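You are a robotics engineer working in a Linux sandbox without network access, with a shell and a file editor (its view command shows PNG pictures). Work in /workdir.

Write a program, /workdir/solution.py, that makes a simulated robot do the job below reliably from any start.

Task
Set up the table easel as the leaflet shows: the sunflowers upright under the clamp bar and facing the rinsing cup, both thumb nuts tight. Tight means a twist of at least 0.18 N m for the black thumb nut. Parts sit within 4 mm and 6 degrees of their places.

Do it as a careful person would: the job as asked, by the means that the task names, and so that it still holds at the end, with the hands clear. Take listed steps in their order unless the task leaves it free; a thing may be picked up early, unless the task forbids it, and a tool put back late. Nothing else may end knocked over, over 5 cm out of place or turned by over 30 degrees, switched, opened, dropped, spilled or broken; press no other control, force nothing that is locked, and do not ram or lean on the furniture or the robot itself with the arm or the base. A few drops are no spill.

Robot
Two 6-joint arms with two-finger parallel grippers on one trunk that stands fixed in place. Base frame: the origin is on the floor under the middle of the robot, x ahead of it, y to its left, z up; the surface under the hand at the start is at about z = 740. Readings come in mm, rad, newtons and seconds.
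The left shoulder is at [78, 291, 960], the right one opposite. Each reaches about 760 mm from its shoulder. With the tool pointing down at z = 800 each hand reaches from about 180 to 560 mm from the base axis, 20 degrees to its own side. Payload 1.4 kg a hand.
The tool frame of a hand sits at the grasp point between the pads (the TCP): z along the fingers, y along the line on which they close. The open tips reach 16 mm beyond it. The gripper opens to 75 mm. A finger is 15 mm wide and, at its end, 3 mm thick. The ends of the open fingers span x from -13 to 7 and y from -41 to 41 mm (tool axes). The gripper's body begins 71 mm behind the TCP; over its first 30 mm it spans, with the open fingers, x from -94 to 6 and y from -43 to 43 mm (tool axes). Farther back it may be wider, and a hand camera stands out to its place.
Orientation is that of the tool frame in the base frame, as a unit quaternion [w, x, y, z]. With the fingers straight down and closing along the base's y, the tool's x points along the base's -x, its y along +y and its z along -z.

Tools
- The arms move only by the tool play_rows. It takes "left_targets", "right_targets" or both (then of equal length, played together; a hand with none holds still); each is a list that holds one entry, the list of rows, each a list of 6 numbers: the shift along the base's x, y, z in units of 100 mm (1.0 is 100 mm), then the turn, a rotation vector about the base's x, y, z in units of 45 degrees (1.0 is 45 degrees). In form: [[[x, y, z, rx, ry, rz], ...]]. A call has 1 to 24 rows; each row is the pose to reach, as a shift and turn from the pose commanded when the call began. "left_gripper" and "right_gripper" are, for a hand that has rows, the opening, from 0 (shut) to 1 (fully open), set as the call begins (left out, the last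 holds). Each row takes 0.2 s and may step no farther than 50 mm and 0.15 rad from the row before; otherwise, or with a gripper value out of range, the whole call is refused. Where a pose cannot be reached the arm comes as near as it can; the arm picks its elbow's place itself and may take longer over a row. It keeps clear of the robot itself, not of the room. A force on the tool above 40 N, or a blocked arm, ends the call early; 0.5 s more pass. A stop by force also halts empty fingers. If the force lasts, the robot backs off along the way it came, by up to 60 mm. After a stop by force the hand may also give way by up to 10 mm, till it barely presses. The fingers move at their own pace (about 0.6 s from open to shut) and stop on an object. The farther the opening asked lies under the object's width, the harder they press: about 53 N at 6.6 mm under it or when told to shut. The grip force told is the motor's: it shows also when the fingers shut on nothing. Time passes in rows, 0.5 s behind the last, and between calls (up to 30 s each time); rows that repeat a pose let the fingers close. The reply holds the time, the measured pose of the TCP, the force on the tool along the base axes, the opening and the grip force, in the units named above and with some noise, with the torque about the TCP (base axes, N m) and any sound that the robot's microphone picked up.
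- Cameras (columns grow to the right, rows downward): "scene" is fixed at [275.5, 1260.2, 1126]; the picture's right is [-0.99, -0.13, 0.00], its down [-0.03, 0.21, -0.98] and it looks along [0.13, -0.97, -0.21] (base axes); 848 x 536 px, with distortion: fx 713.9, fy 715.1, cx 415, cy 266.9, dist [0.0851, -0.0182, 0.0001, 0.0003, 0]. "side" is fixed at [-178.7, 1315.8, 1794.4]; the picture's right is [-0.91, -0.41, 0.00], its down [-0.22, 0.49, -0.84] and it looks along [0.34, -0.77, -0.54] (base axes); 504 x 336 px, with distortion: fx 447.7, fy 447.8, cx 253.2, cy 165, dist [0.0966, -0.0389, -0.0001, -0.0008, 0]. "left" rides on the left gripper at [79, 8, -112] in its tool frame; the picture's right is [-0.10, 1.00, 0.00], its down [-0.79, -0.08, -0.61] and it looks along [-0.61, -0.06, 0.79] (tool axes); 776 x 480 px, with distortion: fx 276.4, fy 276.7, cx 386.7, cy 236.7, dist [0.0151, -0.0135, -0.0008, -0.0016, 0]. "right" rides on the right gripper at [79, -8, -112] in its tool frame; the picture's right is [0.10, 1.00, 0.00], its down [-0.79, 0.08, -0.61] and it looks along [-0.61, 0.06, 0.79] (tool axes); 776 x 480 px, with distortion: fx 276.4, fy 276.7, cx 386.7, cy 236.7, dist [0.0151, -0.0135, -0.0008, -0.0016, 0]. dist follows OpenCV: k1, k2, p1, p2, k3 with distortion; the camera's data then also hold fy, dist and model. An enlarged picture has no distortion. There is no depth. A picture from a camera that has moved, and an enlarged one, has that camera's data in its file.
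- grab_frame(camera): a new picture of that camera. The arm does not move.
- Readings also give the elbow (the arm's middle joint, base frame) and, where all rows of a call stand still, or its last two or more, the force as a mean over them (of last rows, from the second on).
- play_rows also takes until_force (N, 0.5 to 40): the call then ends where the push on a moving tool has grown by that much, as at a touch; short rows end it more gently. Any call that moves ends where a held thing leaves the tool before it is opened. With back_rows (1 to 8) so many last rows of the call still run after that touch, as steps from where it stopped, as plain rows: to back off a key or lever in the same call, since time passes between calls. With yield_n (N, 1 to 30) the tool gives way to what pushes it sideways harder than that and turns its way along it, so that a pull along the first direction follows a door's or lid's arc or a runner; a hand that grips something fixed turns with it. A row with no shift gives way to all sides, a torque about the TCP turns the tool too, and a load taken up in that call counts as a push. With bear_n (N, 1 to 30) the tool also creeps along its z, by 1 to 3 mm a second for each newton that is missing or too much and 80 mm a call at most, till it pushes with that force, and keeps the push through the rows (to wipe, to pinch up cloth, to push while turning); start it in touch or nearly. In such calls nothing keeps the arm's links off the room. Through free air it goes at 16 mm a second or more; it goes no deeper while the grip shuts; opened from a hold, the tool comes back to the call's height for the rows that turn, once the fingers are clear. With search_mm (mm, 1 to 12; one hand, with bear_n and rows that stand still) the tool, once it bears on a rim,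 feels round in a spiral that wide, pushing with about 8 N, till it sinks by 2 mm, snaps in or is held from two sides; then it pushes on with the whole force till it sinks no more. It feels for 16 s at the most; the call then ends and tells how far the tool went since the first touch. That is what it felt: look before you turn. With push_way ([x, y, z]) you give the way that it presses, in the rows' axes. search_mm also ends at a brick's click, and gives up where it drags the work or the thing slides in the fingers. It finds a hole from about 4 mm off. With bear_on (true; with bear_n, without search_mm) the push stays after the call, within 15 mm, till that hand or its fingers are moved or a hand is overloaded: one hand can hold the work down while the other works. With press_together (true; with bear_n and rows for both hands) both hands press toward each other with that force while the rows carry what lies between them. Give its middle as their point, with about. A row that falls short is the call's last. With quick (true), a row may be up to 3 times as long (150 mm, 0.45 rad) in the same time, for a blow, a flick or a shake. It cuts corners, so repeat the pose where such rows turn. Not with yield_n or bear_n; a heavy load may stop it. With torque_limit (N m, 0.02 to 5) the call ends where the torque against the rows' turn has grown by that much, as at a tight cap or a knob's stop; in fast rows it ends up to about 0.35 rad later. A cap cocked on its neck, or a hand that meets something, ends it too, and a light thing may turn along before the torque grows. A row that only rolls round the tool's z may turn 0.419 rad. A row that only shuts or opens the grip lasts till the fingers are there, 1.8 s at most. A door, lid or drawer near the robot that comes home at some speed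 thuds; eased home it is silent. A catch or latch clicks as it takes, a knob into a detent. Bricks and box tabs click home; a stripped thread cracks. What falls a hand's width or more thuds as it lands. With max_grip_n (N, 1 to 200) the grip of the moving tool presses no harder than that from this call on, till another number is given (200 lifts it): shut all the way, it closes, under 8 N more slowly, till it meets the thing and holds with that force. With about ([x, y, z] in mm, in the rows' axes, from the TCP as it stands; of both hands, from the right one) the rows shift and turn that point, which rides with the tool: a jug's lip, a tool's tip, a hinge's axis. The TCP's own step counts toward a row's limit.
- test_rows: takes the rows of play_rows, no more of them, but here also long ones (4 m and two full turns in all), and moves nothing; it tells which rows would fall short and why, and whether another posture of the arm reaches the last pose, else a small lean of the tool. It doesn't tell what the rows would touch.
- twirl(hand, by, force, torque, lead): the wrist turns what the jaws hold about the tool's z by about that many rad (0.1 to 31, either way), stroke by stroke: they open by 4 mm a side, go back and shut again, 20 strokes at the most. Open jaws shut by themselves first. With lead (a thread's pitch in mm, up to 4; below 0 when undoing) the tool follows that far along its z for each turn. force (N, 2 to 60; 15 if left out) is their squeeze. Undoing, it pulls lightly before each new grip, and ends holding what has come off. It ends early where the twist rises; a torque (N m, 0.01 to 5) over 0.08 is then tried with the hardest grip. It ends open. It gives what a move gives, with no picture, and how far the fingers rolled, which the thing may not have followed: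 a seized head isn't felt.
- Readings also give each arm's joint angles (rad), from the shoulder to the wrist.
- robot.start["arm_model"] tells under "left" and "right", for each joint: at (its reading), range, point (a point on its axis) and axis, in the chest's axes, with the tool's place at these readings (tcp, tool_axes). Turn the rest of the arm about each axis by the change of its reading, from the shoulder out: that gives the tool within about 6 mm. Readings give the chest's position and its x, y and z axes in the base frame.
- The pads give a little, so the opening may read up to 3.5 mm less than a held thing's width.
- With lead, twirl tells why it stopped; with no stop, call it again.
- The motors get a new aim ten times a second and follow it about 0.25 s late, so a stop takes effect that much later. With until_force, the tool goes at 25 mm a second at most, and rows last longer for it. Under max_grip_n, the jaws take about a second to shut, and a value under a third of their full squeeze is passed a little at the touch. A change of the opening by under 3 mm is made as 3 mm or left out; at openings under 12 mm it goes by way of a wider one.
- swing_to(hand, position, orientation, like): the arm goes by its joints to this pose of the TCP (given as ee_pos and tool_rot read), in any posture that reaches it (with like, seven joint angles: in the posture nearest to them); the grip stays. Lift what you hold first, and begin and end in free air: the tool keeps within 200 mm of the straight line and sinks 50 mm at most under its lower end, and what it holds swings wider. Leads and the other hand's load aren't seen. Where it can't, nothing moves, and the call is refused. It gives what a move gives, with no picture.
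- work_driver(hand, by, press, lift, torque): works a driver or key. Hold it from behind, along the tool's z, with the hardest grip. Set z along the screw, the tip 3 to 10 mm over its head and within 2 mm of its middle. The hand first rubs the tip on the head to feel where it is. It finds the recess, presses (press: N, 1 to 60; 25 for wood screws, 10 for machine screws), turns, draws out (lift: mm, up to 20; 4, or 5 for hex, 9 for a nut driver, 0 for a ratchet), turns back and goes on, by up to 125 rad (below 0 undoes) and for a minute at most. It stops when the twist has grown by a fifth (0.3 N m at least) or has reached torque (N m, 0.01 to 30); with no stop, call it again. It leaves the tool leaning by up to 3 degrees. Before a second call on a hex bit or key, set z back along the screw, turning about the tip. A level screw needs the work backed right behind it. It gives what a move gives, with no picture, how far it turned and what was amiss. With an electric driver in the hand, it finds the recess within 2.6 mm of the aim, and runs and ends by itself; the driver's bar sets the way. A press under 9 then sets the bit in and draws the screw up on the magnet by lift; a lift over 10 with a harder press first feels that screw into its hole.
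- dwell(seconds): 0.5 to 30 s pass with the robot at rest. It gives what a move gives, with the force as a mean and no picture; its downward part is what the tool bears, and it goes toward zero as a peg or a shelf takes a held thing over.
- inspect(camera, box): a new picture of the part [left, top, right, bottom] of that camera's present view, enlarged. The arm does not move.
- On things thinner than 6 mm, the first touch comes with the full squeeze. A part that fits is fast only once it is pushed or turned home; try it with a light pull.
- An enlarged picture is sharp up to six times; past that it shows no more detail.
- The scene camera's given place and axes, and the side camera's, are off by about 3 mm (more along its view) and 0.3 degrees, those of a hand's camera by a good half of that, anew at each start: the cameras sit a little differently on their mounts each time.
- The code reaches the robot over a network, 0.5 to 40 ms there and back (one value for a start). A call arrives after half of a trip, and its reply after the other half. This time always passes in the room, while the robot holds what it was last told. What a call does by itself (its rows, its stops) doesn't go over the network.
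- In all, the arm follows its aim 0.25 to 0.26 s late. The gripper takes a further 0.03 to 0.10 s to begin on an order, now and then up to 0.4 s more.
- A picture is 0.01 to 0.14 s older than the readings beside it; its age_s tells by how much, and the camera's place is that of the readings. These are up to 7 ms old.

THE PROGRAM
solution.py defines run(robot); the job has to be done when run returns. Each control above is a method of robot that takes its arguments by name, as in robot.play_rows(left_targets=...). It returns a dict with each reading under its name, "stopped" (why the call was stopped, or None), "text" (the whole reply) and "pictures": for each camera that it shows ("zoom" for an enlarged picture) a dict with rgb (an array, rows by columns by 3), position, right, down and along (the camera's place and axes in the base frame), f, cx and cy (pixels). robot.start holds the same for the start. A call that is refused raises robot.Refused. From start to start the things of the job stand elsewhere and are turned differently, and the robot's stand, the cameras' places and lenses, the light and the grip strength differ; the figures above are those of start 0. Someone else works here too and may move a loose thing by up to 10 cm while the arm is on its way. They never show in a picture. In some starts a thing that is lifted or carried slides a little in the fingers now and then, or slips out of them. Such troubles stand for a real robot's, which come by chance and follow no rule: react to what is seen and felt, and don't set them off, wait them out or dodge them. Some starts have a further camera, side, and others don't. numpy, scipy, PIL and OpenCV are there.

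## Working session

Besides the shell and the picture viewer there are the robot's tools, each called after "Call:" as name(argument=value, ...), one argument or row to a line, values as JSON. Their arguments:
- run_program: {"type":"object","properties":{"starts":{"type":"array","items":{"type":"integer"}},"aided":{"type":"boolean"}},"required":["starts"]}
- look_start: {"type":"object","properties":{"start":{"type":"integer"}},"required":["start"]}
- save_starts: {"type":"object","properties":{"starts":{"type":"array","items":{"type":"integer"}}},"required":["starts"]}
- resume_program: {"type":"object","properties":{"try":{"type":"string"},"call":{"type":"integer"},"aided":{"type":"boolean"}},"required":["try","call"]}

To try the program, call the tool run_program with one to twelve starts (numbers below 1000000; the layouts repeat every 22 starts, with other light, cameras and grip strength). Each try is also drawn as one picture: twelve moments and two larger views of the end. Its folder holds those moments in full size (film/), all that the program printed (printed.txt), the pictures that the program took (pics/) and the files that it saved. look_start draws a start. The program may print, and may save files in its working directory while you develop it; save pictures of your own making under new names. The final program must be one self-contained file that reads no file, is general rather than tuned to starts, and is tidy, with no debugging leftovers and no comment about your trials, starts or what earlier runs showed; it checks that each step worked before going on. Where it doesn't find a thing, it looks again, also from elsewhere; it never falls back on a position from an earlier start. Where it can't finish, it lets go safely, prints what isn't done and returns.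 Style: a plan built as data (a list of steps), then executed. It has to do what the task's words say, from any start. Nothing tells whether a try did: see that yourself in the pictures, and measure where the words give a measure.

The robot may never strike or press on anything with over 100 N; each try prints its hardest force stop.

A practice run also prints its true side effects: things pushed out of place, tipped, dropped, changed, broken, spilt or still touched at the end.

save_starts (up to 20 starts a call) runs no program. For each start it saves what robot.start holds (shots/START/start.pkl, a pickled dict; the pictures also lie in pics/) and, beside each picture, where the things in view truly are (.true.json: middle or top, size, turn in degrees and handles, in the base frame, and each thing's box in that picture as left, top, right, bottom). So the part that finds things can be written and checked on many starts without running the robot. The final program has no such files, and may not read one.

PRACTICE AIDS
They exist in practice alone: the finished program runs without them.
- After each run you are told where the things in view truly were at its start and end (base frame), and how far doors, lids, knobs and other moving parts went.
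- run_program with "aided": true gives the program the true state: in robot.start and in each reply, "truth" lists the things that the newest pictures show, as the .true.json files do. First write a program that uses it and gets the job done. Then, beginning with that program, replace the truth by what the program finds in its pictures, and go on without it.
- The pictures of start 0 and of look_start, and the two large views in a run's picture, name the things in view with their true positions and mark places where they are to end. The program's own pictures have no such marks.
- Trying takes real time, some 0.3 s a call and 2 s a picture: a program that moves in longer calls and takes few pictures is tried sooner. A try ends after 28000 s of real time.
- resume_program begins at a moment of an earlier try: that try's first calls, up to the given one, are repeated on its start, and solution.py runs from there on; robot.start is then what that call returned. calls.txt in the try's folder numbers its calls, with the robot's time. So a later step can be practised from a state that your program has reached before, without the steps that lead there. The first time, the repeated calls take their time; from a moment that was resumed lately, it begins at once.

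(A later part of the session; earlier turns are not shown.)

Call:
run_program(
  starts=[84,85,86,87,88,89,90,91,92,93,94,95],
)

```text
start 84: the program ran to its end; ended at 1032 s after 861 calls; force stops 0; side effects: none; picture: runs/043_start84/film.png
truly, at the start (base frame, mm): easel foot middle [551.0, -60.0, 760.0], turned -71.0 degrees; easel upright middle [404.0, 120.0, 747.0], turned -88.0 degrees; easel upright middle [479.0, 189.0, 747.0], turned -95.0 degrees; easel ledge middle [327.0, -175.0, 753.0], turned -73.0 degrees; sunflower canvas middle [575.0, -368.0, 811.0], turned -107.0 degrees; dark clamp bar middle [390.0, -473.0, 749.0], turned 138.0 degrees; easel head bar middle [616.0, 291.0, 747.0], turned 31.0 degrees; rinsing cup middle [465.0, 266.0, 765.0], turned -174.0 degrees; black thumb nut middle [295.0, 350.0, 747.0], turned 28.0 degrees; black thumb nut middle [386.0, 298.0, 747.0], turned -177.0 degrees; black rim ring middle [370.0, 800.0, 748.0], turned -90.0 degrees; canvas block middle [575.0, -368.0, 749.0], turned -107.0 degrees
truly, at the end (base frame, mm): easel foot middle [466.0, -45.0, 760.0], turned -87.0 degrees; easel upright middle [487.0, 16.0, 873.0], turned -87.0 degrees; easel upright middle [494.0, -103.0, 873.0], turned -87.0 degrees; easel ledge middle [480.0, -44.0, 819.0], turned -87.0 degrees; sunflower canvas middle [468.0, -43.0, 883.0], turned -87.0 degrees; dark clamp bar middle [478.0, -44.0, 949.0], turned -87.0 degrees; easel head bar middle [489.0, -43.0, 987.0], turned -87.0 degrees; rinsing cup middle [416.0, -48.0, 771.0], turned -172.0 degrees; black thumb nut middle [493.0, -103.0, 1001.0], turned -72.0 degrees; black thumb nut middle [486.0, 16.0, 1001.0], turned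 -146.0 degrees; black rim ring middle [370.0, 800.0, 748.0], turned -90.0 degrees
done | 0 setbacks []

start 85: the program ran to its end; ended at 1588 s after 1745 calls; force stops 3, the hardest at 40 N; side effects: none; picture: runs/043_start85/film.png
truly, at the start (base frame, mm): easel foot middle [429.0, -243.0, 760.0], turned 11.0 degrees; easel upright middle [447.0, -22.0, 747.0], turned -95.0 degrees; easel upright middle [485.0, 61.0, 747.0], turned -87.0 degrees; easel ledge middle [364.0, -522.0, 753.0], turned -85.0 degrees; sunflower canvas middle [649.0, -394.0, 811.0], turned -83.0 degrees; dark clamp bar middle [476.0, -449.0, 749.0], turned 87.0 degrees; easel head bar middle [610.0, -144.0, 747.0], turned -88.0 degrees; rinsing cup middle [646.0, 230.0, 765.0], turned -27.0 degrees; black thumb nut middle [347.0, 244.0, 747.0], turned 118.0 degrees; black thumb nut middle [373.0, 125.0, 747.0], turned 0.0 degrees; canvas block middle [649.0, -394.0, 749.0], turned -83.0 degrees
truly, at the end (base frame, mm): easel foot middle [430.0, -199.0, 760.0], turned 44.0 degrees; easel upright middle [457.0, -140.0, 874.0], turned -136.0 degrees; easel upright middle [371.0, -224.0, 874.0], turned -136.0 degrees; easel ledge middle [421.0, -189.0, 819.0], turned 44.0 degrees; sunflower canvas middle [429.0, -198.0, 882.0], turned 44.0 degrees; dark clamp bar middle [423.0, -191.0, 949.0], turned 44.0 degrees; easel head bar middle [624.0, -102.0, 752.0], turned -95.0 degrees; rinsing cup middle [646.0, 230.0, 765.0], turned -27.0 degrees; black thumb nut middle [347.0, 244.0, 747.0], turned 118.0 degrees; black thumb nut middle [373.0, 125.0, 747.0], turned 0.0 degrees; black rim ring middle [420.0, 650.0, 748.0], turned -90.0 degrees
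GAVE UP: put the head bar on the studs | 8 setbacks ['put the head bar on the studs: found no way to take the head to its place', 'adings are from after the stop); the commanded pose is now the measured one']

start 86: the program ran to its end; ended at 1141 s after 945 calls; force stops 0; side effects: none; picture: runs/043_start86/film.png
truly, at the start (base frame, mm): easel foot middle [401.0, -168.0, 760.0], turned -50.0 degrees; easel upright middle [382.0, 39.0, 747.0], turned -89.0 degrees; easel upright middle [429.0, 109.0, 747.0], turned -92.0 degrees; easel ledge middle [292.0, -480.0, 753.0], turned -87.0 degrees; sunflower canvas middle [462.0, -445.0, 811.0], turned -91.0 degrees; dark clamp bar middle [383.0, -426.0, 749.0], turned -89.0 degrees; easel head bar middle [322.0, 187.0, 747.0], turned -170.0 degrees; rinsing cup middle [389.0, 291.0, 765.0], turned 48.0 degrees; black thumb nut middle [568.0, 194.0, 747.0], turned -29.0 degrees; black thumb nut middle [692.0, 154.0, 747.0], turned 110.0 degrees; canvas block middle [462.0, -445.0, 749.0], turned -91.0 degrees; black rim ring middle [320.0, 700.0, 748.0], turned -90.0 degrees
truly, at the end (base frame, mm): easel foot middle [401.0, -167.0, 760.0], turned -50.0 degrees; easel upright middle [458.0, -197.0, 873.0], turned -50.0 degrees; easel upright middle [382.0, -106.0, 873.0], turned -50.0 degrees; easel ledge middle [412.0, -159.0, 819.0], turned -50.0 degrees; sunflower canvas middle [402.0, -166.0, 883.0], turned -50.0 degrees; dark clamp bar middle [410.0, -160.0, 949.0], turned -50.0 degrees; easel head bar middle [420.0, -152.0, 987.0], turned 129.0 degrees; rinsing cup middle [363.0, -199.0, 771.0], turned 45.0 degrees; black thumb nut middle [381.0, -107.0, 1001.0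], turned -27.0 degrees; black thumb nut middle [458.0, -198.0, 1001.0], turned -14.0 degrees; black rim ring middle [320.0, 700.0, 748.0], turned -90.0 degrees; canvas block middle [459.0, -445.0, 749.0], turned -91.0 degrees
done | 0 setbacks []

start 87: the program ran to its end; ended at 1170 s after 952 calls; force stops 0; side effects: none; picture: runs/043_start87/film.png
truly, at the start (base frame, mm): easel foot middle [483.0, -152.0, 760.0], turned 118.0 degrees; easel upright middle [517.0, 23.0, 747.0], turned -88.0 degrees; easel upright middle [449.0, 85.0, 747.0], turned -90.0 degrees; easel ledge middle [304.0, -456.0, 753.0], turned -87.0 degrees; sunflower canvas middle [571.0, -423.0, 811.0], turned -130.0 degrees; dark clamp bar middle [424.0, -426.0, 749.0], turned -82.0 degrees; easel head bar middle [517.0, 186.0, 747.0], turned -177.0 degrees; rinsing cup middle [655.0, 281.0, 765.0], turned 35.0 degrees; black thumb nut middle [342.0, 299.0, 747.0], turned -44.0 degrees; black thumb nut middle [587.0, 136.0, 747.0], turned 63.0 degrees; black rim ring middle [370.0, 700.0, 748.0], turned -90.0 degrees; canvas block middle [571.0, -423.0, 749.0], turned -130.0 degrees
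truly, at the end (base frame, mm): easel foot middle [367.0, 59.0, 760.0], turned -82.0 degrees; easel upright middle [400.0, 3.0, 873.0], turned -82.0 degrees; easel upright middle [383.0, 121.0, 873.0], turned -82.0 degrees; easel ledge middle [381.0, 61.0, 819.0], turned -82.0 degrees; sunflower canvas middle [370.0, 58.0, 883.0], turned -82.0 degrees; dark clamp bar middle [380.0, 61.0, 949.0], turned -82.0 degrees; easel head bar middle [391.0, 62.0, 987.0], turned 98.0 degrees; rinsing cup middle [318.0, 52.0, 771.0], turned 29.0 degrees; black thumb nut middle [383.0, 121.0, 1001.0], turned -9.0 degrees; black thumb nut middle [400.0, 3.0, 1001.0], turned -22.0 degrees; black rim ring middle [370.0, 700.0, 748.0], turned -90.0 degrees; canvas block middle [566.0, -420.0, 749.0], turned -130.0 degrees
done | 0 setbacks []

start 88: the program ran to its end; ended at 1115 s after 917 calls; force stops 0; side effects: none; picture: runs/043_start88/film.png
truly, at the start (base frame, mm): easel foot middle [542.0, -96.0, 760.0], turned -98.0 degrees; easel upright middle [417.0, 58.0, 747.0], turned -92.0 degrees; easel upright middle [513.0, 146.0, 747.0], turned -99.0 degrees; easel ledge middle [311.0, -426.0, 753.0], turned 90.0 degrees; sunflower canvas middle [433.0, -385.0, 811.0], turned -106.0 degrees; dark clamp bar middle [351.0, -131.0, 749.0], turned -60.0 degrees; easel head bar middle [441.0, 364.0, 747.0], turned 48.0 degrees; rinsing cup middle [423.0, 242.0, 765.0], turned -160.0 degrees; black thumb nut middle [305.0, 150.0, 747.0], turned -152.0 degrees; black thumb nut middle [296.0, 233.0, 747.0], turned 144.0 degrees; canvas block middle [433.0, -385.0, 749.0], turned -106.0 degrees
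truly, at the end (base frame, mm): easel foot middle [417.0, 48.0, 760.0], turned -61.0 degrees; easel upright middle [467.0, 8.0, 873.0], turned -61.0 degrees; easel upright middle [409.0, 112.0, 873.0], turned -60.0 degrees; easel ledge middle [429.0, 55.0, 819.0], turned -61.0 degrees; sunflower canvas middle [418.0, 50.0, 883.0], turned -61.0 degrees; dark clamp bar middle [427.0, 54.0, 949.0], turned -61.0 degrees; easel head bar middle [437.0, 59.0, 987.0], turned -61.0 degrees; rinsing cup middle [374.0, 24.0, 771.0], turned -131.0 degrees; black thumb nut middle [408.0, 112.0, 1001.0], turned -113.0 degrees; black thumb nut middle [467.0, 8.0, 1001.0], turned -172.0 degrees; canvas block middle [414.0, -364.0, 749.0], turned -109.0 degrees; black rim ring middle [370.0, 750.0, 748.0], turned -90.0 degrees
done | 2 setbacks ['stand the canvas in the ledge: the left arm cannot reach so far', 'slide the clamp bar onto the canvas: the clamp slipped out of the fingers']

start 89: the program ran to its end; ended at 1196 s after 917 calls; force stops 0; side effects: none; picture: runs/043_start89/film.png
truly, at the start (base frame, mm): easel foot middle [450.0, -96.0, 760.0], turned 176.0 degrees; easel upright middle [411.0, 91.0, 747.0], turned -73.0 degrees; easel upright middle [411.0, 197.0, 747.0], turned -87.0 degrees; easel ledge middle [688.0, -363.0, 753.0], turned -62.0 degrees; sunflower canvas middle [538.0, -328.0, 811.0], turned -93.0 degrees; dark clamp bar middle [421.0, -351.0, 749.0], turned -119.0 degrees; easel head bar middle [527.0, 380.0, 747.0], turned -60.0 degrees; rinsing cup middle [598.0, 200.0, 765.0], turned 103.0 degrees; black thumb nut middle [317.0, 276.0, 747.0], turned 73.0 degrees; black thumb nut middle [639.0, -1.0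, 747.0], turned -106.0 degrees; canvas block middle [538.0, -328.0, 749.0], turned -93.0 degrees
truly, at the end (base frame, mm): easel foot middle [411.0, -68.0, 760.0], turned -88.0 degrees; easel upright middle [433.0, -8.0, 873.0], turned -88.0 degrees; easel upright middle [437.0, -127.0, 873.0], turned -88.0 degrees; easel ledge middle [424.0, -68.0, 819.0], turned -88.0 degrees; sunflower canvas middle [413.0, -68.0, 883.0], turned -88.0 degrees; dark clamp bar middle [423.0, -68.0, 949.0], turned -88.0 degrees; easel head bar middle [434.0, -68.0, 987.0], turned -88.0 degrees; rinsing cup middle [361.0, -70.0, 771.0], turned 45.0 degrees; black thumb nut middle [433.0, -8.0, 1001.0], turned -20.0 degrees; black thumb nut middle [437.0, -127.0, 1001.0], turned -34.0 degrees; black rim ring middle [370.0, 800.0, 748.0], turned -90.0 degrees; canvas block middle [535.0, -328.0, 749.0], turned -92.0 degrees
done | 1 setbacks ['set the rinsing cup in its recess: the cup slipped out of the fingers']

start 90: the program ran to its end; ended at 985 s after 837 calls; force stops 0; side effects: none; picture: runs/043_start90/film.png
truly, at the start (base frame, mm): easel foot middle [522.0, 47.0, 760.0], turned 175.0 degrees; easel upright middle [490.0, 182.0, 747.0], turned -94.0 degrees; easel upright middle [490.0, 280.0, 747.0], turned -92.0 degrees; easel ledge middle [354.0, -253.0, 753.0], turned -95.0 degrees; sunflower canvas middle [609.0, -300.0, 811.0], turned -123.0 degrees; dark clamp bar middle [467.0, -321.0, 749.0], turned 86.0 degrees; easel head bar middle [497.0, 490.0, 747.0], turned 162.0 degrees; rinsing cup middle [364.0, 381.0, 765.0], turned 77.0 degrees; black thumb nut middle [708.0, 233.0, 747.0], turned 80.0 degrees; black thumb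 nut middle [321.0, 201.0, 747.0], turned 146.0 degrees
truly, at the end (base frame, mm): easel foot middle [436.0, -2.0, 760.0], turned -92.0 degrees; easel upright middle [462.0, 57.0, 873.0], turned -92.0 degrees; easel upright middle [458.0, -62.0, 873.0], turned -92.0 degrees; easel ledge middle [449.0, -2.0, 819.0], turned -92.0 degrees; sunflower canvas middle [438.0, -2.0, 883.0], turned -92.0 degrees; dark clamp bar middle [448.0, -2.0, 949.0], turned -92.0 degrees; easel head bar middle [460.0, -2.0, 987.0], turned 88.0 degrees; rinsing cup middle [386.0, -1.0, 771.0], turned 31.0 degrees; black thumb nut middle [458.0, -62.0, 1001.0], turned 47.0 degrees
done | 1 setbacks ['tighten the second thumb nut: the cup has been moved']

start 91: the program ran to its end; ended at 1085 s after 903 calls; force stops 0; side effects: none; picture: runs/043_start91/film.png
truly, at the start (base frame, mm): easel foot middle [549.0, -142.0, 760.0], turned -48.0 degrees; easel upright middle [543.0, 31.0, 747.0], turned -90.0 degrees; easel upright middle [499.0, 85.0, 747.0], turned -90.0 degrees; easel ledge middle [480.0, -529.0, 753.0], turned -94.0 degrees; sunflower canvas middle [611.0, -476.0, 811.0], turned -116.0 degrees; dark clamp bar middle [416.0, -352.0, 749.0], turned -168.0 degrees; easel head bar middle [561.0, 183.0, 747.0], turned -178.0 degrees; rinsing cup middle [527.0, 308.0, 765.0], turned 27.0 degrees; black thumb nut middle [375.0, -91.0, 747.0], turned -25.0 degrees; black thumb nut middle [345.0, 158.0, 747.0], turned -137.0 degrees; black rim ring middle [420.0, 700.0, 748.0], turned -90.0 degrees; canvas block middle [611.0, -476.0, 749.0], turned -116.0 degrees
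truly, at the end (base frame, mm): easel foot middle [477.0, -180.0, 760.0], turned -164.0 degrees; easel upright middle [426.0, -219.0, 874.0], turned -164.0 degrees; easel upright middle [541.0, -187.0, 874.0], turned -164.0 degrees; easel ledge middle [480.0, -193.0, 819.0], turned -164.0 degrees; sunflower canvas middle [479.0, -181.0, 883.0], turned -164.0 degrees; dark clamp bar middle [480.0, -191.0, 949.0], turned -164.0 degrees; easel head bar middle [483.0, -202.0, 987.0], turned -164.0 degrees; rinsing cup middle [464.0, -132.0, 771.0], turned -58.0 degrees; black thumb nut middle [426.0, -218.0, 1001.0], turned 28.0 degrees; black thumb nut middle [541.0, -186.0, 1001.0], turned 127.0 degrees; black rim ring middle [420.0, 700.0, 748.0], turned -90.0 degrees
done | 0 setbacks []

start 92: the program ran to its end; ended at 1192 s after 1044 calls; force stops 0; side effects: none; picture: runs/043_start92/film.png
truly, at the start (base frame, mm): easel foot middle [559.0, -167.0, 760.0], turned -106.0 degrees; easel upright middle [489.0, 2.0, 747.0], turned -92.0 degrees; easel upright middle [539.0, 78.0, 747.0], turned -102.0 degrees; easel ledge middle [379.0, -381.0, 753.0], turned -78.0 degrees; sunflower canvas middle [651.0, -453.0, 811.0], turned -98.0 degrees; dark clamp bar middle [513.0, -417.0, 749.0], turned 60.0 degrees; easel head bar middle [445.0, 159.0, 747.0], turned -170.0 degrees; rinsing cup middle [444.0, 244.0, 765.0], turned 6.0 degrees; black thumb nut middle [396.0, -126.0, 747.0], turned -47.0 degrees; black thumb nut middle [634.0, 346.0, 747.0], turned 92.0 degrees; black rim ring middle [420.0, 700.0, 748.0], turned -90.0 degrees
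truly, at the end (base frame, mm): easel foot middle [513.0, -236.0, 760.0], turned -177.0 degrees; easel upright middle [574.0, -257.0, 874.0], turned -177.0 degrees; easel upright middle [455.0, -263.0, 874.0], turned -177.0 degrees; easel ledge middle [514.0, -250.0, 819.0], turned -177.0 degrees; sunflower canvas middle [513.0, -238.0, 883.0], turned -178.0 degrees; dark clamp bar middle [514.0, -248.0, 949.0], turned -177.0 degrees; easel head bar middle [514.0, -260.0, 987.0], turned -178.0 degrees; rinsing cup middle [511.0, -186.0, 771.0], turned -96.0 degrees; black thumb nut middle [574.0, -257.0, 1001.0], turned 1.0 degrees; black thumb nut middle [455.0, -262.0, 1001.0], turned -65.0 degrees; black rim ring middle [420.0, 700.0, 748.0], turned -90.0 degrees
done | 5 setbacks ['slide the clamp bar onto the canvas: the clamp is not where it was expected', 'tighten the first thumb nut: the nut does not go on its stud']

start 93: the program ran to its end; ended at 1110 s after 882 calls; force stops 0; side effects: none; picture: runs/043_start93/film.png
truly, at the start (base frame, mm): easel foot middle [441.0, -90.0, 760.0], turned 174.0 degrees; easel upright middle [433.0, 66.0, 747.0], turned -102.0 degrees; easel upright middle [511.0, 156.0, 747.0], turned -83.0 degrees; easel ledge middle [312.0, -341.0, 753.0], turned 86.0 degrees; sunflower canvas middle [583.0, -333.0, 811.0], turned -113.0 degrees; dark clamp bar middle [433.0, -291.0, 749.0], turned 118.0 degrees; easel head bar middle [416.0, 250.0, 747.0], turned 19.0 degrees; rinsing cup middle [566.0, 329.0, 765.0], turned 174.0 degrees; black thumb nut middle [317.0, 393.0, 747.0], turned 122.0 degrees; black thumb nut middle [283.0, 308.0, 747.0], turned 92.0 degrees
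truly, at the end (base frame, mm): easel foot middle [400.0, -10.0, 760.0], turned -90.0 degrees; easel upright middle [425.0, 49.0, 873.0], turned -90.0 degrees; easel upright middle [424.0, -70.0, 873.0], turned -91.0 degrees; easel ledge middle [414.0, -10.0, 819.0], turned -91.0 degrees; sunflower canvas middle [402.0, -9.0, 883.0], turned -91.0 degrees; dark clamp bar middle [412.0, -10.0, 949.0], turned -91.0 degrees; easel head bar middle [423.0, -10.0, 987.0], turned -91.0 degrees; rinsing cup middle [350.0, -10.0, 771.0], turned 131.0 degrees; black thumb nut middle [424.0, 49.0, 1001.0], turned -1.0 degrees; black thumb nut middle [423.0, -70.0, 1001.0], turned 68.0 degrees; black rim ring middle [370.0, 800.0, 748.0], turned -90.0 degrees
done | 0 setbacks []

start 94: the program ran to its end; ended at 1153 s after 899 calls; force stops 0; side effects: none; picture: runs/043_start94/film.png
truly, at the start (base frame, mm): easel foot middle [407.0, -172.0, 760.0], turned -22.0 degrees; easel upright middle [473.0, 11.0, 747.0], turned -92.0 degrees; easel upright middle [448.0, 62.0, 747.0], turned -91.0 degrees; easel ledge middle [308.0, -459.0, 753.0], turned 86.0 degrees; sunflower canvas middle [537.0, -454.0, 811.0], turned -78.0 degrees; dark clamp bar middle [402.0, -418.0, 749.0], turned -104.0 degrees; easel head bar middle [421.0, 210.0, 747.0], turned -66.0 degrees; rinsing cup middle [550.0, 174.0, 765.0], turned -88.0 degrees; black thumb nut middle [503.0, 344.0, 747.0], turned 130.0 degrees; black thumb nut middle [293.0, 180.0, 747.0], turned 170.0 degrees; canvas block middle [537.0, -454.0, 749.0], turned -78.0 degrees; leaflet middle [746.0, -133.0, 873.0], turned -82.0 degrees
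truly, at the end (base frame, mm): easel foot middle [457.0, -179.0, 760.0], turned 42.0 degrees; easel upright middle [485.0, -121.0, 874.0], turned -138.0 degrees; easel upright middle [397.0, -201.0, 874.0], turned -138.0 degrees; easel ledge middle [448.0, -169.0, 819.0], turned 42.0 degrees; sunflower canvas middle [456.0, -178.0, 883.0], turned 42.0 degrees; dark clamp bar middle [450.0, -170.0, 949.0], turned 42.0 degrees; easel head bar middle [442.0, -162.0, 987.0], turned -137.0 degrees; rinsing cup middle [492.0, -216.0, 771.0], turned -39.0 degrees; black thumb nut middle [486.0, -122.0, 1001.0], turned -45.0 degrees; black thumb nut middle [398.0, -202.0, 1001.0], turned 118.0 degrees; black rim ring middle [370.0, 700.0, 748.0], turned -90.0 degrees; canvas block middle [535.0, -454.0, 749.0], turned -79.0 degrees
done | 2 setbacks ['put the first upright into the foot: the post slipped out of the fingers', 'slide the ledge down the uprights: the ledge is not where it was expected']

start 95: the program ran to its end; ended at 1075 s after 847 calls; force stops 0; side effects: none; picture: runs/043_start95/film.png
truly, at the start (base frame, mm): easel foot middle [534.0, -44.0, 760.0], turned -110.0 degrees; easel upright middle [508.0, 127.0, 747.0], turned -86.0 degrees; easel upright middle [449.0, 192.0, 747.0], turned -89.0 degrees; easel ledge middle [325.0, -395.0, 753.0], turned 80.0 degrees; sunflower canvas middle [607.0, -353.0, 811.0], turned -57.0 degrees; dark clamp bar middle [447.0, -470.0, 749.0], turned -77.0 degrees; easel head bar middle [368.0, 252.0, 747.0], turned 174.0 degrees; rinsing cup middle [598.0, 353.0, 765.0], turned -53.0 degrees; black thumb nut middle [415.0, 409.0, 747.0], turned 63.0 degrees; black thumb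 nut middle [389.0, 331.0, 747.0], turned 50.0 degrees; canvas block middle [607.0, -353.0, 749.0], turned -57.0 degrees
truly, at the end (base frame, mm): easel foot middle [376.0, -26.0, 760.0], turned 92.0 degrees; easel upright middle [350.0, 33.0, 874.0], turned -88.0 degrees; easel upright middle [354.0, -86.0, 874.0], turned -88.0 degrees; easel ledge middle [362.0, -26.0, 819.0], turned 92.0 degrees; sunflower canvas middle [374.0, -26.0, 883.0], turned 92.0 degrees; dark clamp bar middle [365.0, -26.0, 949.0], turned 92.0 degrees; easel head bar middle [353.0, -27.0, 987.0], turned 92.0 degrees; rinsing cup middle [425.0, -25.0, 771.0], turned -105.0 degrees; black thumb nut middle [355.0, -86.0, 1001.0], turned -17.0 degrees; black thumb nut middle [352.0, 33.0, 1001.0], turned -70.0 degrees; black rim ring middle [370.0, 800.0, 748.0], turned -90.0 degrees
done | 0 setbacks []
```

```bash
cd /workdir; ls runs/043_start85; grep -n "" runs/043_start85/log.txt | grep -iv "^[0-9]*:\s*$" | wc -l; grep -n -i "step\|setback\|stopped\|found no\|transfer\|haul\|carry\|site" runs/043_start85/log.txt | cut -c1-230 | head -90
```

```text
calls.pkl
calls.txt
film
film.png
log.txt
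over_canvas.pkl
over_clamp.pkl
over_ledge.pkl
over_post1.pkl
over_post2.pkl
pics
printed.txt
solution.py
step00.pkl
step01.pkl
step02.pkl
step03.pkl
step04.pkl
step05.pkl
step06.pkl
step07.pkl
step08.pkl
1552
67:## saved step00 at call 21
69:[21 16s 194r] SITE ([ 420. -215.  740.] 11) -> ([ 400. -175.  740.] 45) score -23.4 evals 36 post1:-3.2 post2:-3.2 ledge:-2.9 canvas:-2.9 clamp:-0.9 head:-4.9 nut1:-0.8 nut2:-0.6 cup:-2.5
83:## saved step01 at call 36
85:[36 52s 242r] SITE ([ 404. -177.  740.] 44) -> ([ 404. -177.  740.] 44) score -19.3 evals 7 ledge:-2.9 canvas:-2.8 clamp:-0.9 head:-8.9 nut1:-0.8 nut2:-0.6 cup:-2.4
86:   EARLY head Haul -> -5.0
87:[36 52s 244r] haul <right from [608. -70. 766.] to [662. -25. 766.] z [ 0.7  0.3 -0.7] end ([632. -90. 740.] 68)>
102:[52 72s 280r] SITE ([ 404. -178.  740.] 44) -> ([ 404. -178.  740.] 44) score -15.2 evals 7 ledge:-2.9 canvas:-2.8 clamp:-0.9 head:-4.8 nut1:-0.8 nut2:-0.6 cup:-2.4
103:## saved step02 at call 52
168:## saved step03 at call 118
235:## saved step04 at call 184
237:[184 216s 433r] SITE ([ 405. -178.  740.] 44) -> ([ 405. -178.  740.] 44) score -15.5 evals 7 ledge:-2.9 canvas:-2.8 clamp:-0.9 head:-5.1 nut1:-0.8 nut2:-0.6 cup:-2.5
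238:## saved step05 at call 184
338:## saved step06 at call 278
382:## saved step07 at call 318
470:## saved step08 at call 375
472:[375 404s 674r] haul <right from [ 653. -151.  764.] to [ 622. -176.  764.] z [ 0.5  0.3 -0.8] end ([ 632. -127.  740.] 70)>
489:[392 421s 693r] haul <left from [653. -40. 759.] to [693. -40. 759.] z [ 0.7 -0.1 -0.7] end ([ 655. -106.  740.] 60)>
507:[408 441s 711r] haul <left from [629. -62. 754.] to [669. -62. 754.] z [ 0.5 -0.6 -0.7] end ([ 655. -105.  740.] 63)>
523:[424 458s 728r] haul <left from [653. -36. 759.] to [693. -36. 759.] z [ 0.7 -0.1 -0.7] end ([ 659. -104.  740.] 64)>
538:[439 475s 745r] haul <left from [649. -35. 759.] to [687. -49. 759.] z [ 0.7 -0.1 -0.7] end ([ 653. -117.  740.] 63)>
554:[454 486s 760r] haul <left from [648. -35. 759.] to [686. -49. 759.] z [ 0.7 -0.1 -0.7] end ([ 653. -118.  740.] 65)>
560:put the head bar on the studs: found no way to take the head to its place
572:[469 497s 776r] haul <left from [625. -66. 754.] to [571. -21. 754.] z [ 0.6 -0.4 -0.7] end ([603. -62. 740.] 113)>
599:[504 529s 819r] haul <left from [610. -62. 764.] to [526.   9. 764.] z [ 0.6 -0.4 -0.7] end ([571. -25. 752.] 121)>
625:[536 557s 861r] haul <left from [611. -62. 764.] to [527.   9. 764.] z [ 0.6 -0.4 -0.7] end ([572. -25. 752.] 121)>
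651:[568 585s 899r] haul <left from [615. -58. 772.] to [531.  12. 772.] z [ 0.5 -0.6 -0.7] end ([572. -22. 752.] 121)>
676:[600 612s 943r] haul <left from [616. -58. 772.] to [531.  12. 772.] z [ 0.5 -0.6 -0.7] end ([572. -22. 752.] 121)>
703:[632 640s 979r] haul <left from [616. -58. 772.] to [532.  13. 772.] z [ 0.5 -0.6 -0.7] end ([572. -22. 752.] 121)>
707:  [640] play_rows stopped: stopped in row 5 (left hand): the force on the tool passed its limit at 40 N (the readings are from after the stop); the commanded pose is now the measured one
708:   STOPPED stopped in row 5 (left hand): the force on the tool passed its limit at 40 N (the readings are from after the stop); the commanded pose is now the measured one | aim [-30.  48. 105. -12. -14. -63.] is [-33.  63.  72
711:put the head bar on the studs: the left arm stopped: stopped in row 5 (left hand): the force on the tool passed its limit at 40 N (the readings are from after the stop); the commanded pose is now the measured one
738:[673 670s 1018r] haul <left from [616. -58. 772.] to [532.  13. 772.] z [ 0.5 -0.6 -0.7] end ([572. -22. 752.] 121)>
763:[706 698s 1051r] haul <left from [616. -57. 772.] to [532.  14. 772.] z [ 0.5 -0.6 -0.7] end ([573. -21. 752.] 121)>
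788:[739 726s 1084r] haul <left from [616. -57. 772.] to [532.  14. 772.] z [ 0.5 -0.6 -0.7] end ([572. -20. 752.] 120)>
792:  [748] play_rows stopped: stopped in row 6 (left hand): the force on the tool passed its limit at 40 N (the readings are from after the stop); the commanded pose is now the measured one
793:   STOPPED stopped in row 6 (left hand): the force on the tool passed its limit at 40 N (the readings are from after the stop); the commanded pose is now the measured one | aim [-30.  49. 104. -13. -14. -63.] is [-32.  62.  73
796:put the head bar on the studs: the left arm stopped: stopped in row 6 (left hand): the force on the tool passed its limit at 40 N (the readings are from after the stop); the commanded pose is now the measured one
823:[781 756s 1123r] haul <left from [617. -56. 772.] to [532.  15. 772.] z [ 0.5 -0.6 -0.7] end ([573. -20. 752.] 120)>
848:[815 785s 1165r] haul <left from [617. -56. 772.] to [532.  15. 772.] z [ 0.5 -0.6 -0.7] end ([573. -20. 752.] 120)>
873:[849 814s 1204r] haul <left from [617. -55. 772.] to [533.  16. 772.] z [ 0.5 -0.6 -0.7] end ([573. -19. 752.] 120)>
898:[883 843s 1242r] haul <left from [617. -55. 772.] to [533.  16. 772.] z [ 0.5 -0.6 -0.7] end ([573. -19. 752.] 120)>
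923:[917 872s 1276r] haul <left from [618. -55. 772.] to [534.  16. 772.] z [ 0.5 -0.6 -0.7] end ([574. -19. 752.] 120)>
948:[951 901s 1313r] haul <left from [619. -54. 772.] to [534.  16. 772.] z [ 0.5 -0.6 -0.7] end ([574. -19. 752.] 120)>
953:put the head bar on the studs: found no way to take the head to its place
980:[993 934s 1353r] haul <left from [619. -54. 772.] to [534.  16. 772.] z [ 0.5 -0.6 -0.7] end ([574. -19. 752.] 120)>
1005:[1026 962s 1386r] haul <left from [619. -54. 772.] to [534.  17. 772.] z [ 0.5 -0.6 -0.7] end ([574. -18. 752.] 120)>
1030:[1060 991s 1425r] haul <left from [618. -54. 772.] to [534.  17. 772.] z [ 0.5 -0.6 -0.7] end ([574. -18. 752.] 120)>
1055:[1094 1020s 1460r] haul <left from [618. -53. 772.] to [534.  17. 772.] z [ 0.5 -0.6 -0.7] end ([574. -18. 752.] 120)>
1080:[1128 1050s 1494r] haul <left from [618. -53. 772.] to [534.  17. 772.] z [ 0.5 -0.6 -0.7] end ([574. -18. 752.] 120)>
1105:[1162 1079s 1528r] haul <left from [618. -53. 772.] to [534.  17. 772.] z [ 0.5 -0.6 -0.7] end ([573. -18. 752.] 120)>
1110:put the head bar on the studs: found no way to take the head to its place
1137:[1203 1112s 1564r] haul <left from [618. -53. 772.] to [534.  18. 772.] z [ 0.5 -0.6 -0.7] end ([573. -18. 752.] 120)>
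1162:[1237 1142s 1597r] haul <left from [619. -53. 772.] to [535.  18. 772.] z [ 0.5 -0.6 -0.7] end ([574. -17. 752.] 120)>
1188:[1270 1171s 1627r] haul <left from [619. -52. 772.] to [535.  18. 772.] z [ 0.5 -0.6 -0.7] end ([574. -17. 752.] 119)>
1213:[1304 1200s 1657r] haul <left from [620. -53. 772.] to [535.  18. 772.] z [ 0.5 -0.6 -0.7] end ([575. -17. 752.] 119)>
1238:[1338 1231s 1687r] haul <left from [619. -52. 772.] to [535.  18. 772.] z [ 0.5 -0.6 -0.7] end ([574. -17. 752.] 119)>
1263:[1372 1260s 1716r] haul <left from [619. -52. 772.] to [535.  19. 772.] z [ 0.5 -0.6 -0.7] end ([574. -16. 752.] 119)>
1268:put the head bar on the studs: found no way to take the head to its place
1296:[1413 1292s 1750r] haul <left from [619. -51. 772.] to [535.  20. 772.] z [ 0.5 -0.6 -0.7] end ([574. -16. 752.] 119)>
1321:[1447 1323s 1779r] haul <left from [619. -50. 772.] to [535.  20. 772.] z [ 0.5 -0.6 -0.7] end ([574. -15. 752.] 119)>
1346:[1480 1352s 1806r] haul <left from [636. -26. 769.] to [552.  44. 769.] z [ 0.6 -0.4 -0.7] end ([574. -16. 752.] 119)>
1379:[1513 1380s 1834r] haul <left from [620. -50. 772.] to [535.  21. 772.] z [ 0.5 -0.6 -0.7] end ([574. -15. 752.] 119)>
1404:[1546 1409s 1862r] haul <left from [619. -50. 772.] to [535.  21. 772.] z [ 0.5 -0.6 -0.7] end ([574. -15. 752.] 119)>
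1429:[1580 1438s 1889r] haul <left from [619. -50. 772.] to [535.  21. 772.] z [ 0.5 -0.6 -0.7] end ([574. -15. 752.] 119)>
1434:put the head bar on the studs: found no way to take the head to its place
1461:[1622 1470s 1923r] haul <left from [619. -49. 772.] to [535.  21. 772.] z [ 0.5 -0.6 -0.7] end ([574. -14. 752.] 119)>
1486:[1656 1500s 1952r] haul <left from [619. -50. 772.] to [535.  21. 772.] z [ 0.5 -0.6 -0.7] end ([574. -14. 752.] 119)>
1511:[1690 1529s 1979r] haul <left from [619. -49. 772.] to [535.  22. 772.] z [ 0.5 -0.6 -0.7] end ([574. -13. 752.] 119)>
1536:[1725 1561s 2008r] haul <left from [619. -48. 772.] to [535.  23. 772.] z [ 0.5 -0.6 -0.7] end ([574. -13. 752.] 119)>
1540:  [1733] play_rows stopped: stopped in row 6 (left hand): the force on the tool passed its limit at 40 N (the readings are from after the stop); the commanded pose is now the measured one
1541:   STOPPED stopped in row 6 (left hand): the force on the tool passed its limit at 40 N (the readings are from after the stop); the commanded pose is now the measured one | aim [-29.  49. 104. -13. -14. -63.] is [-31.  62.  7
1544:put the head bar on the studs: the left arm stopped: stopped in row 6 (left hand): the force on the tool passed its limit at 40 N (the readings are from after the stop); the commanded pose is now the measured one
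```

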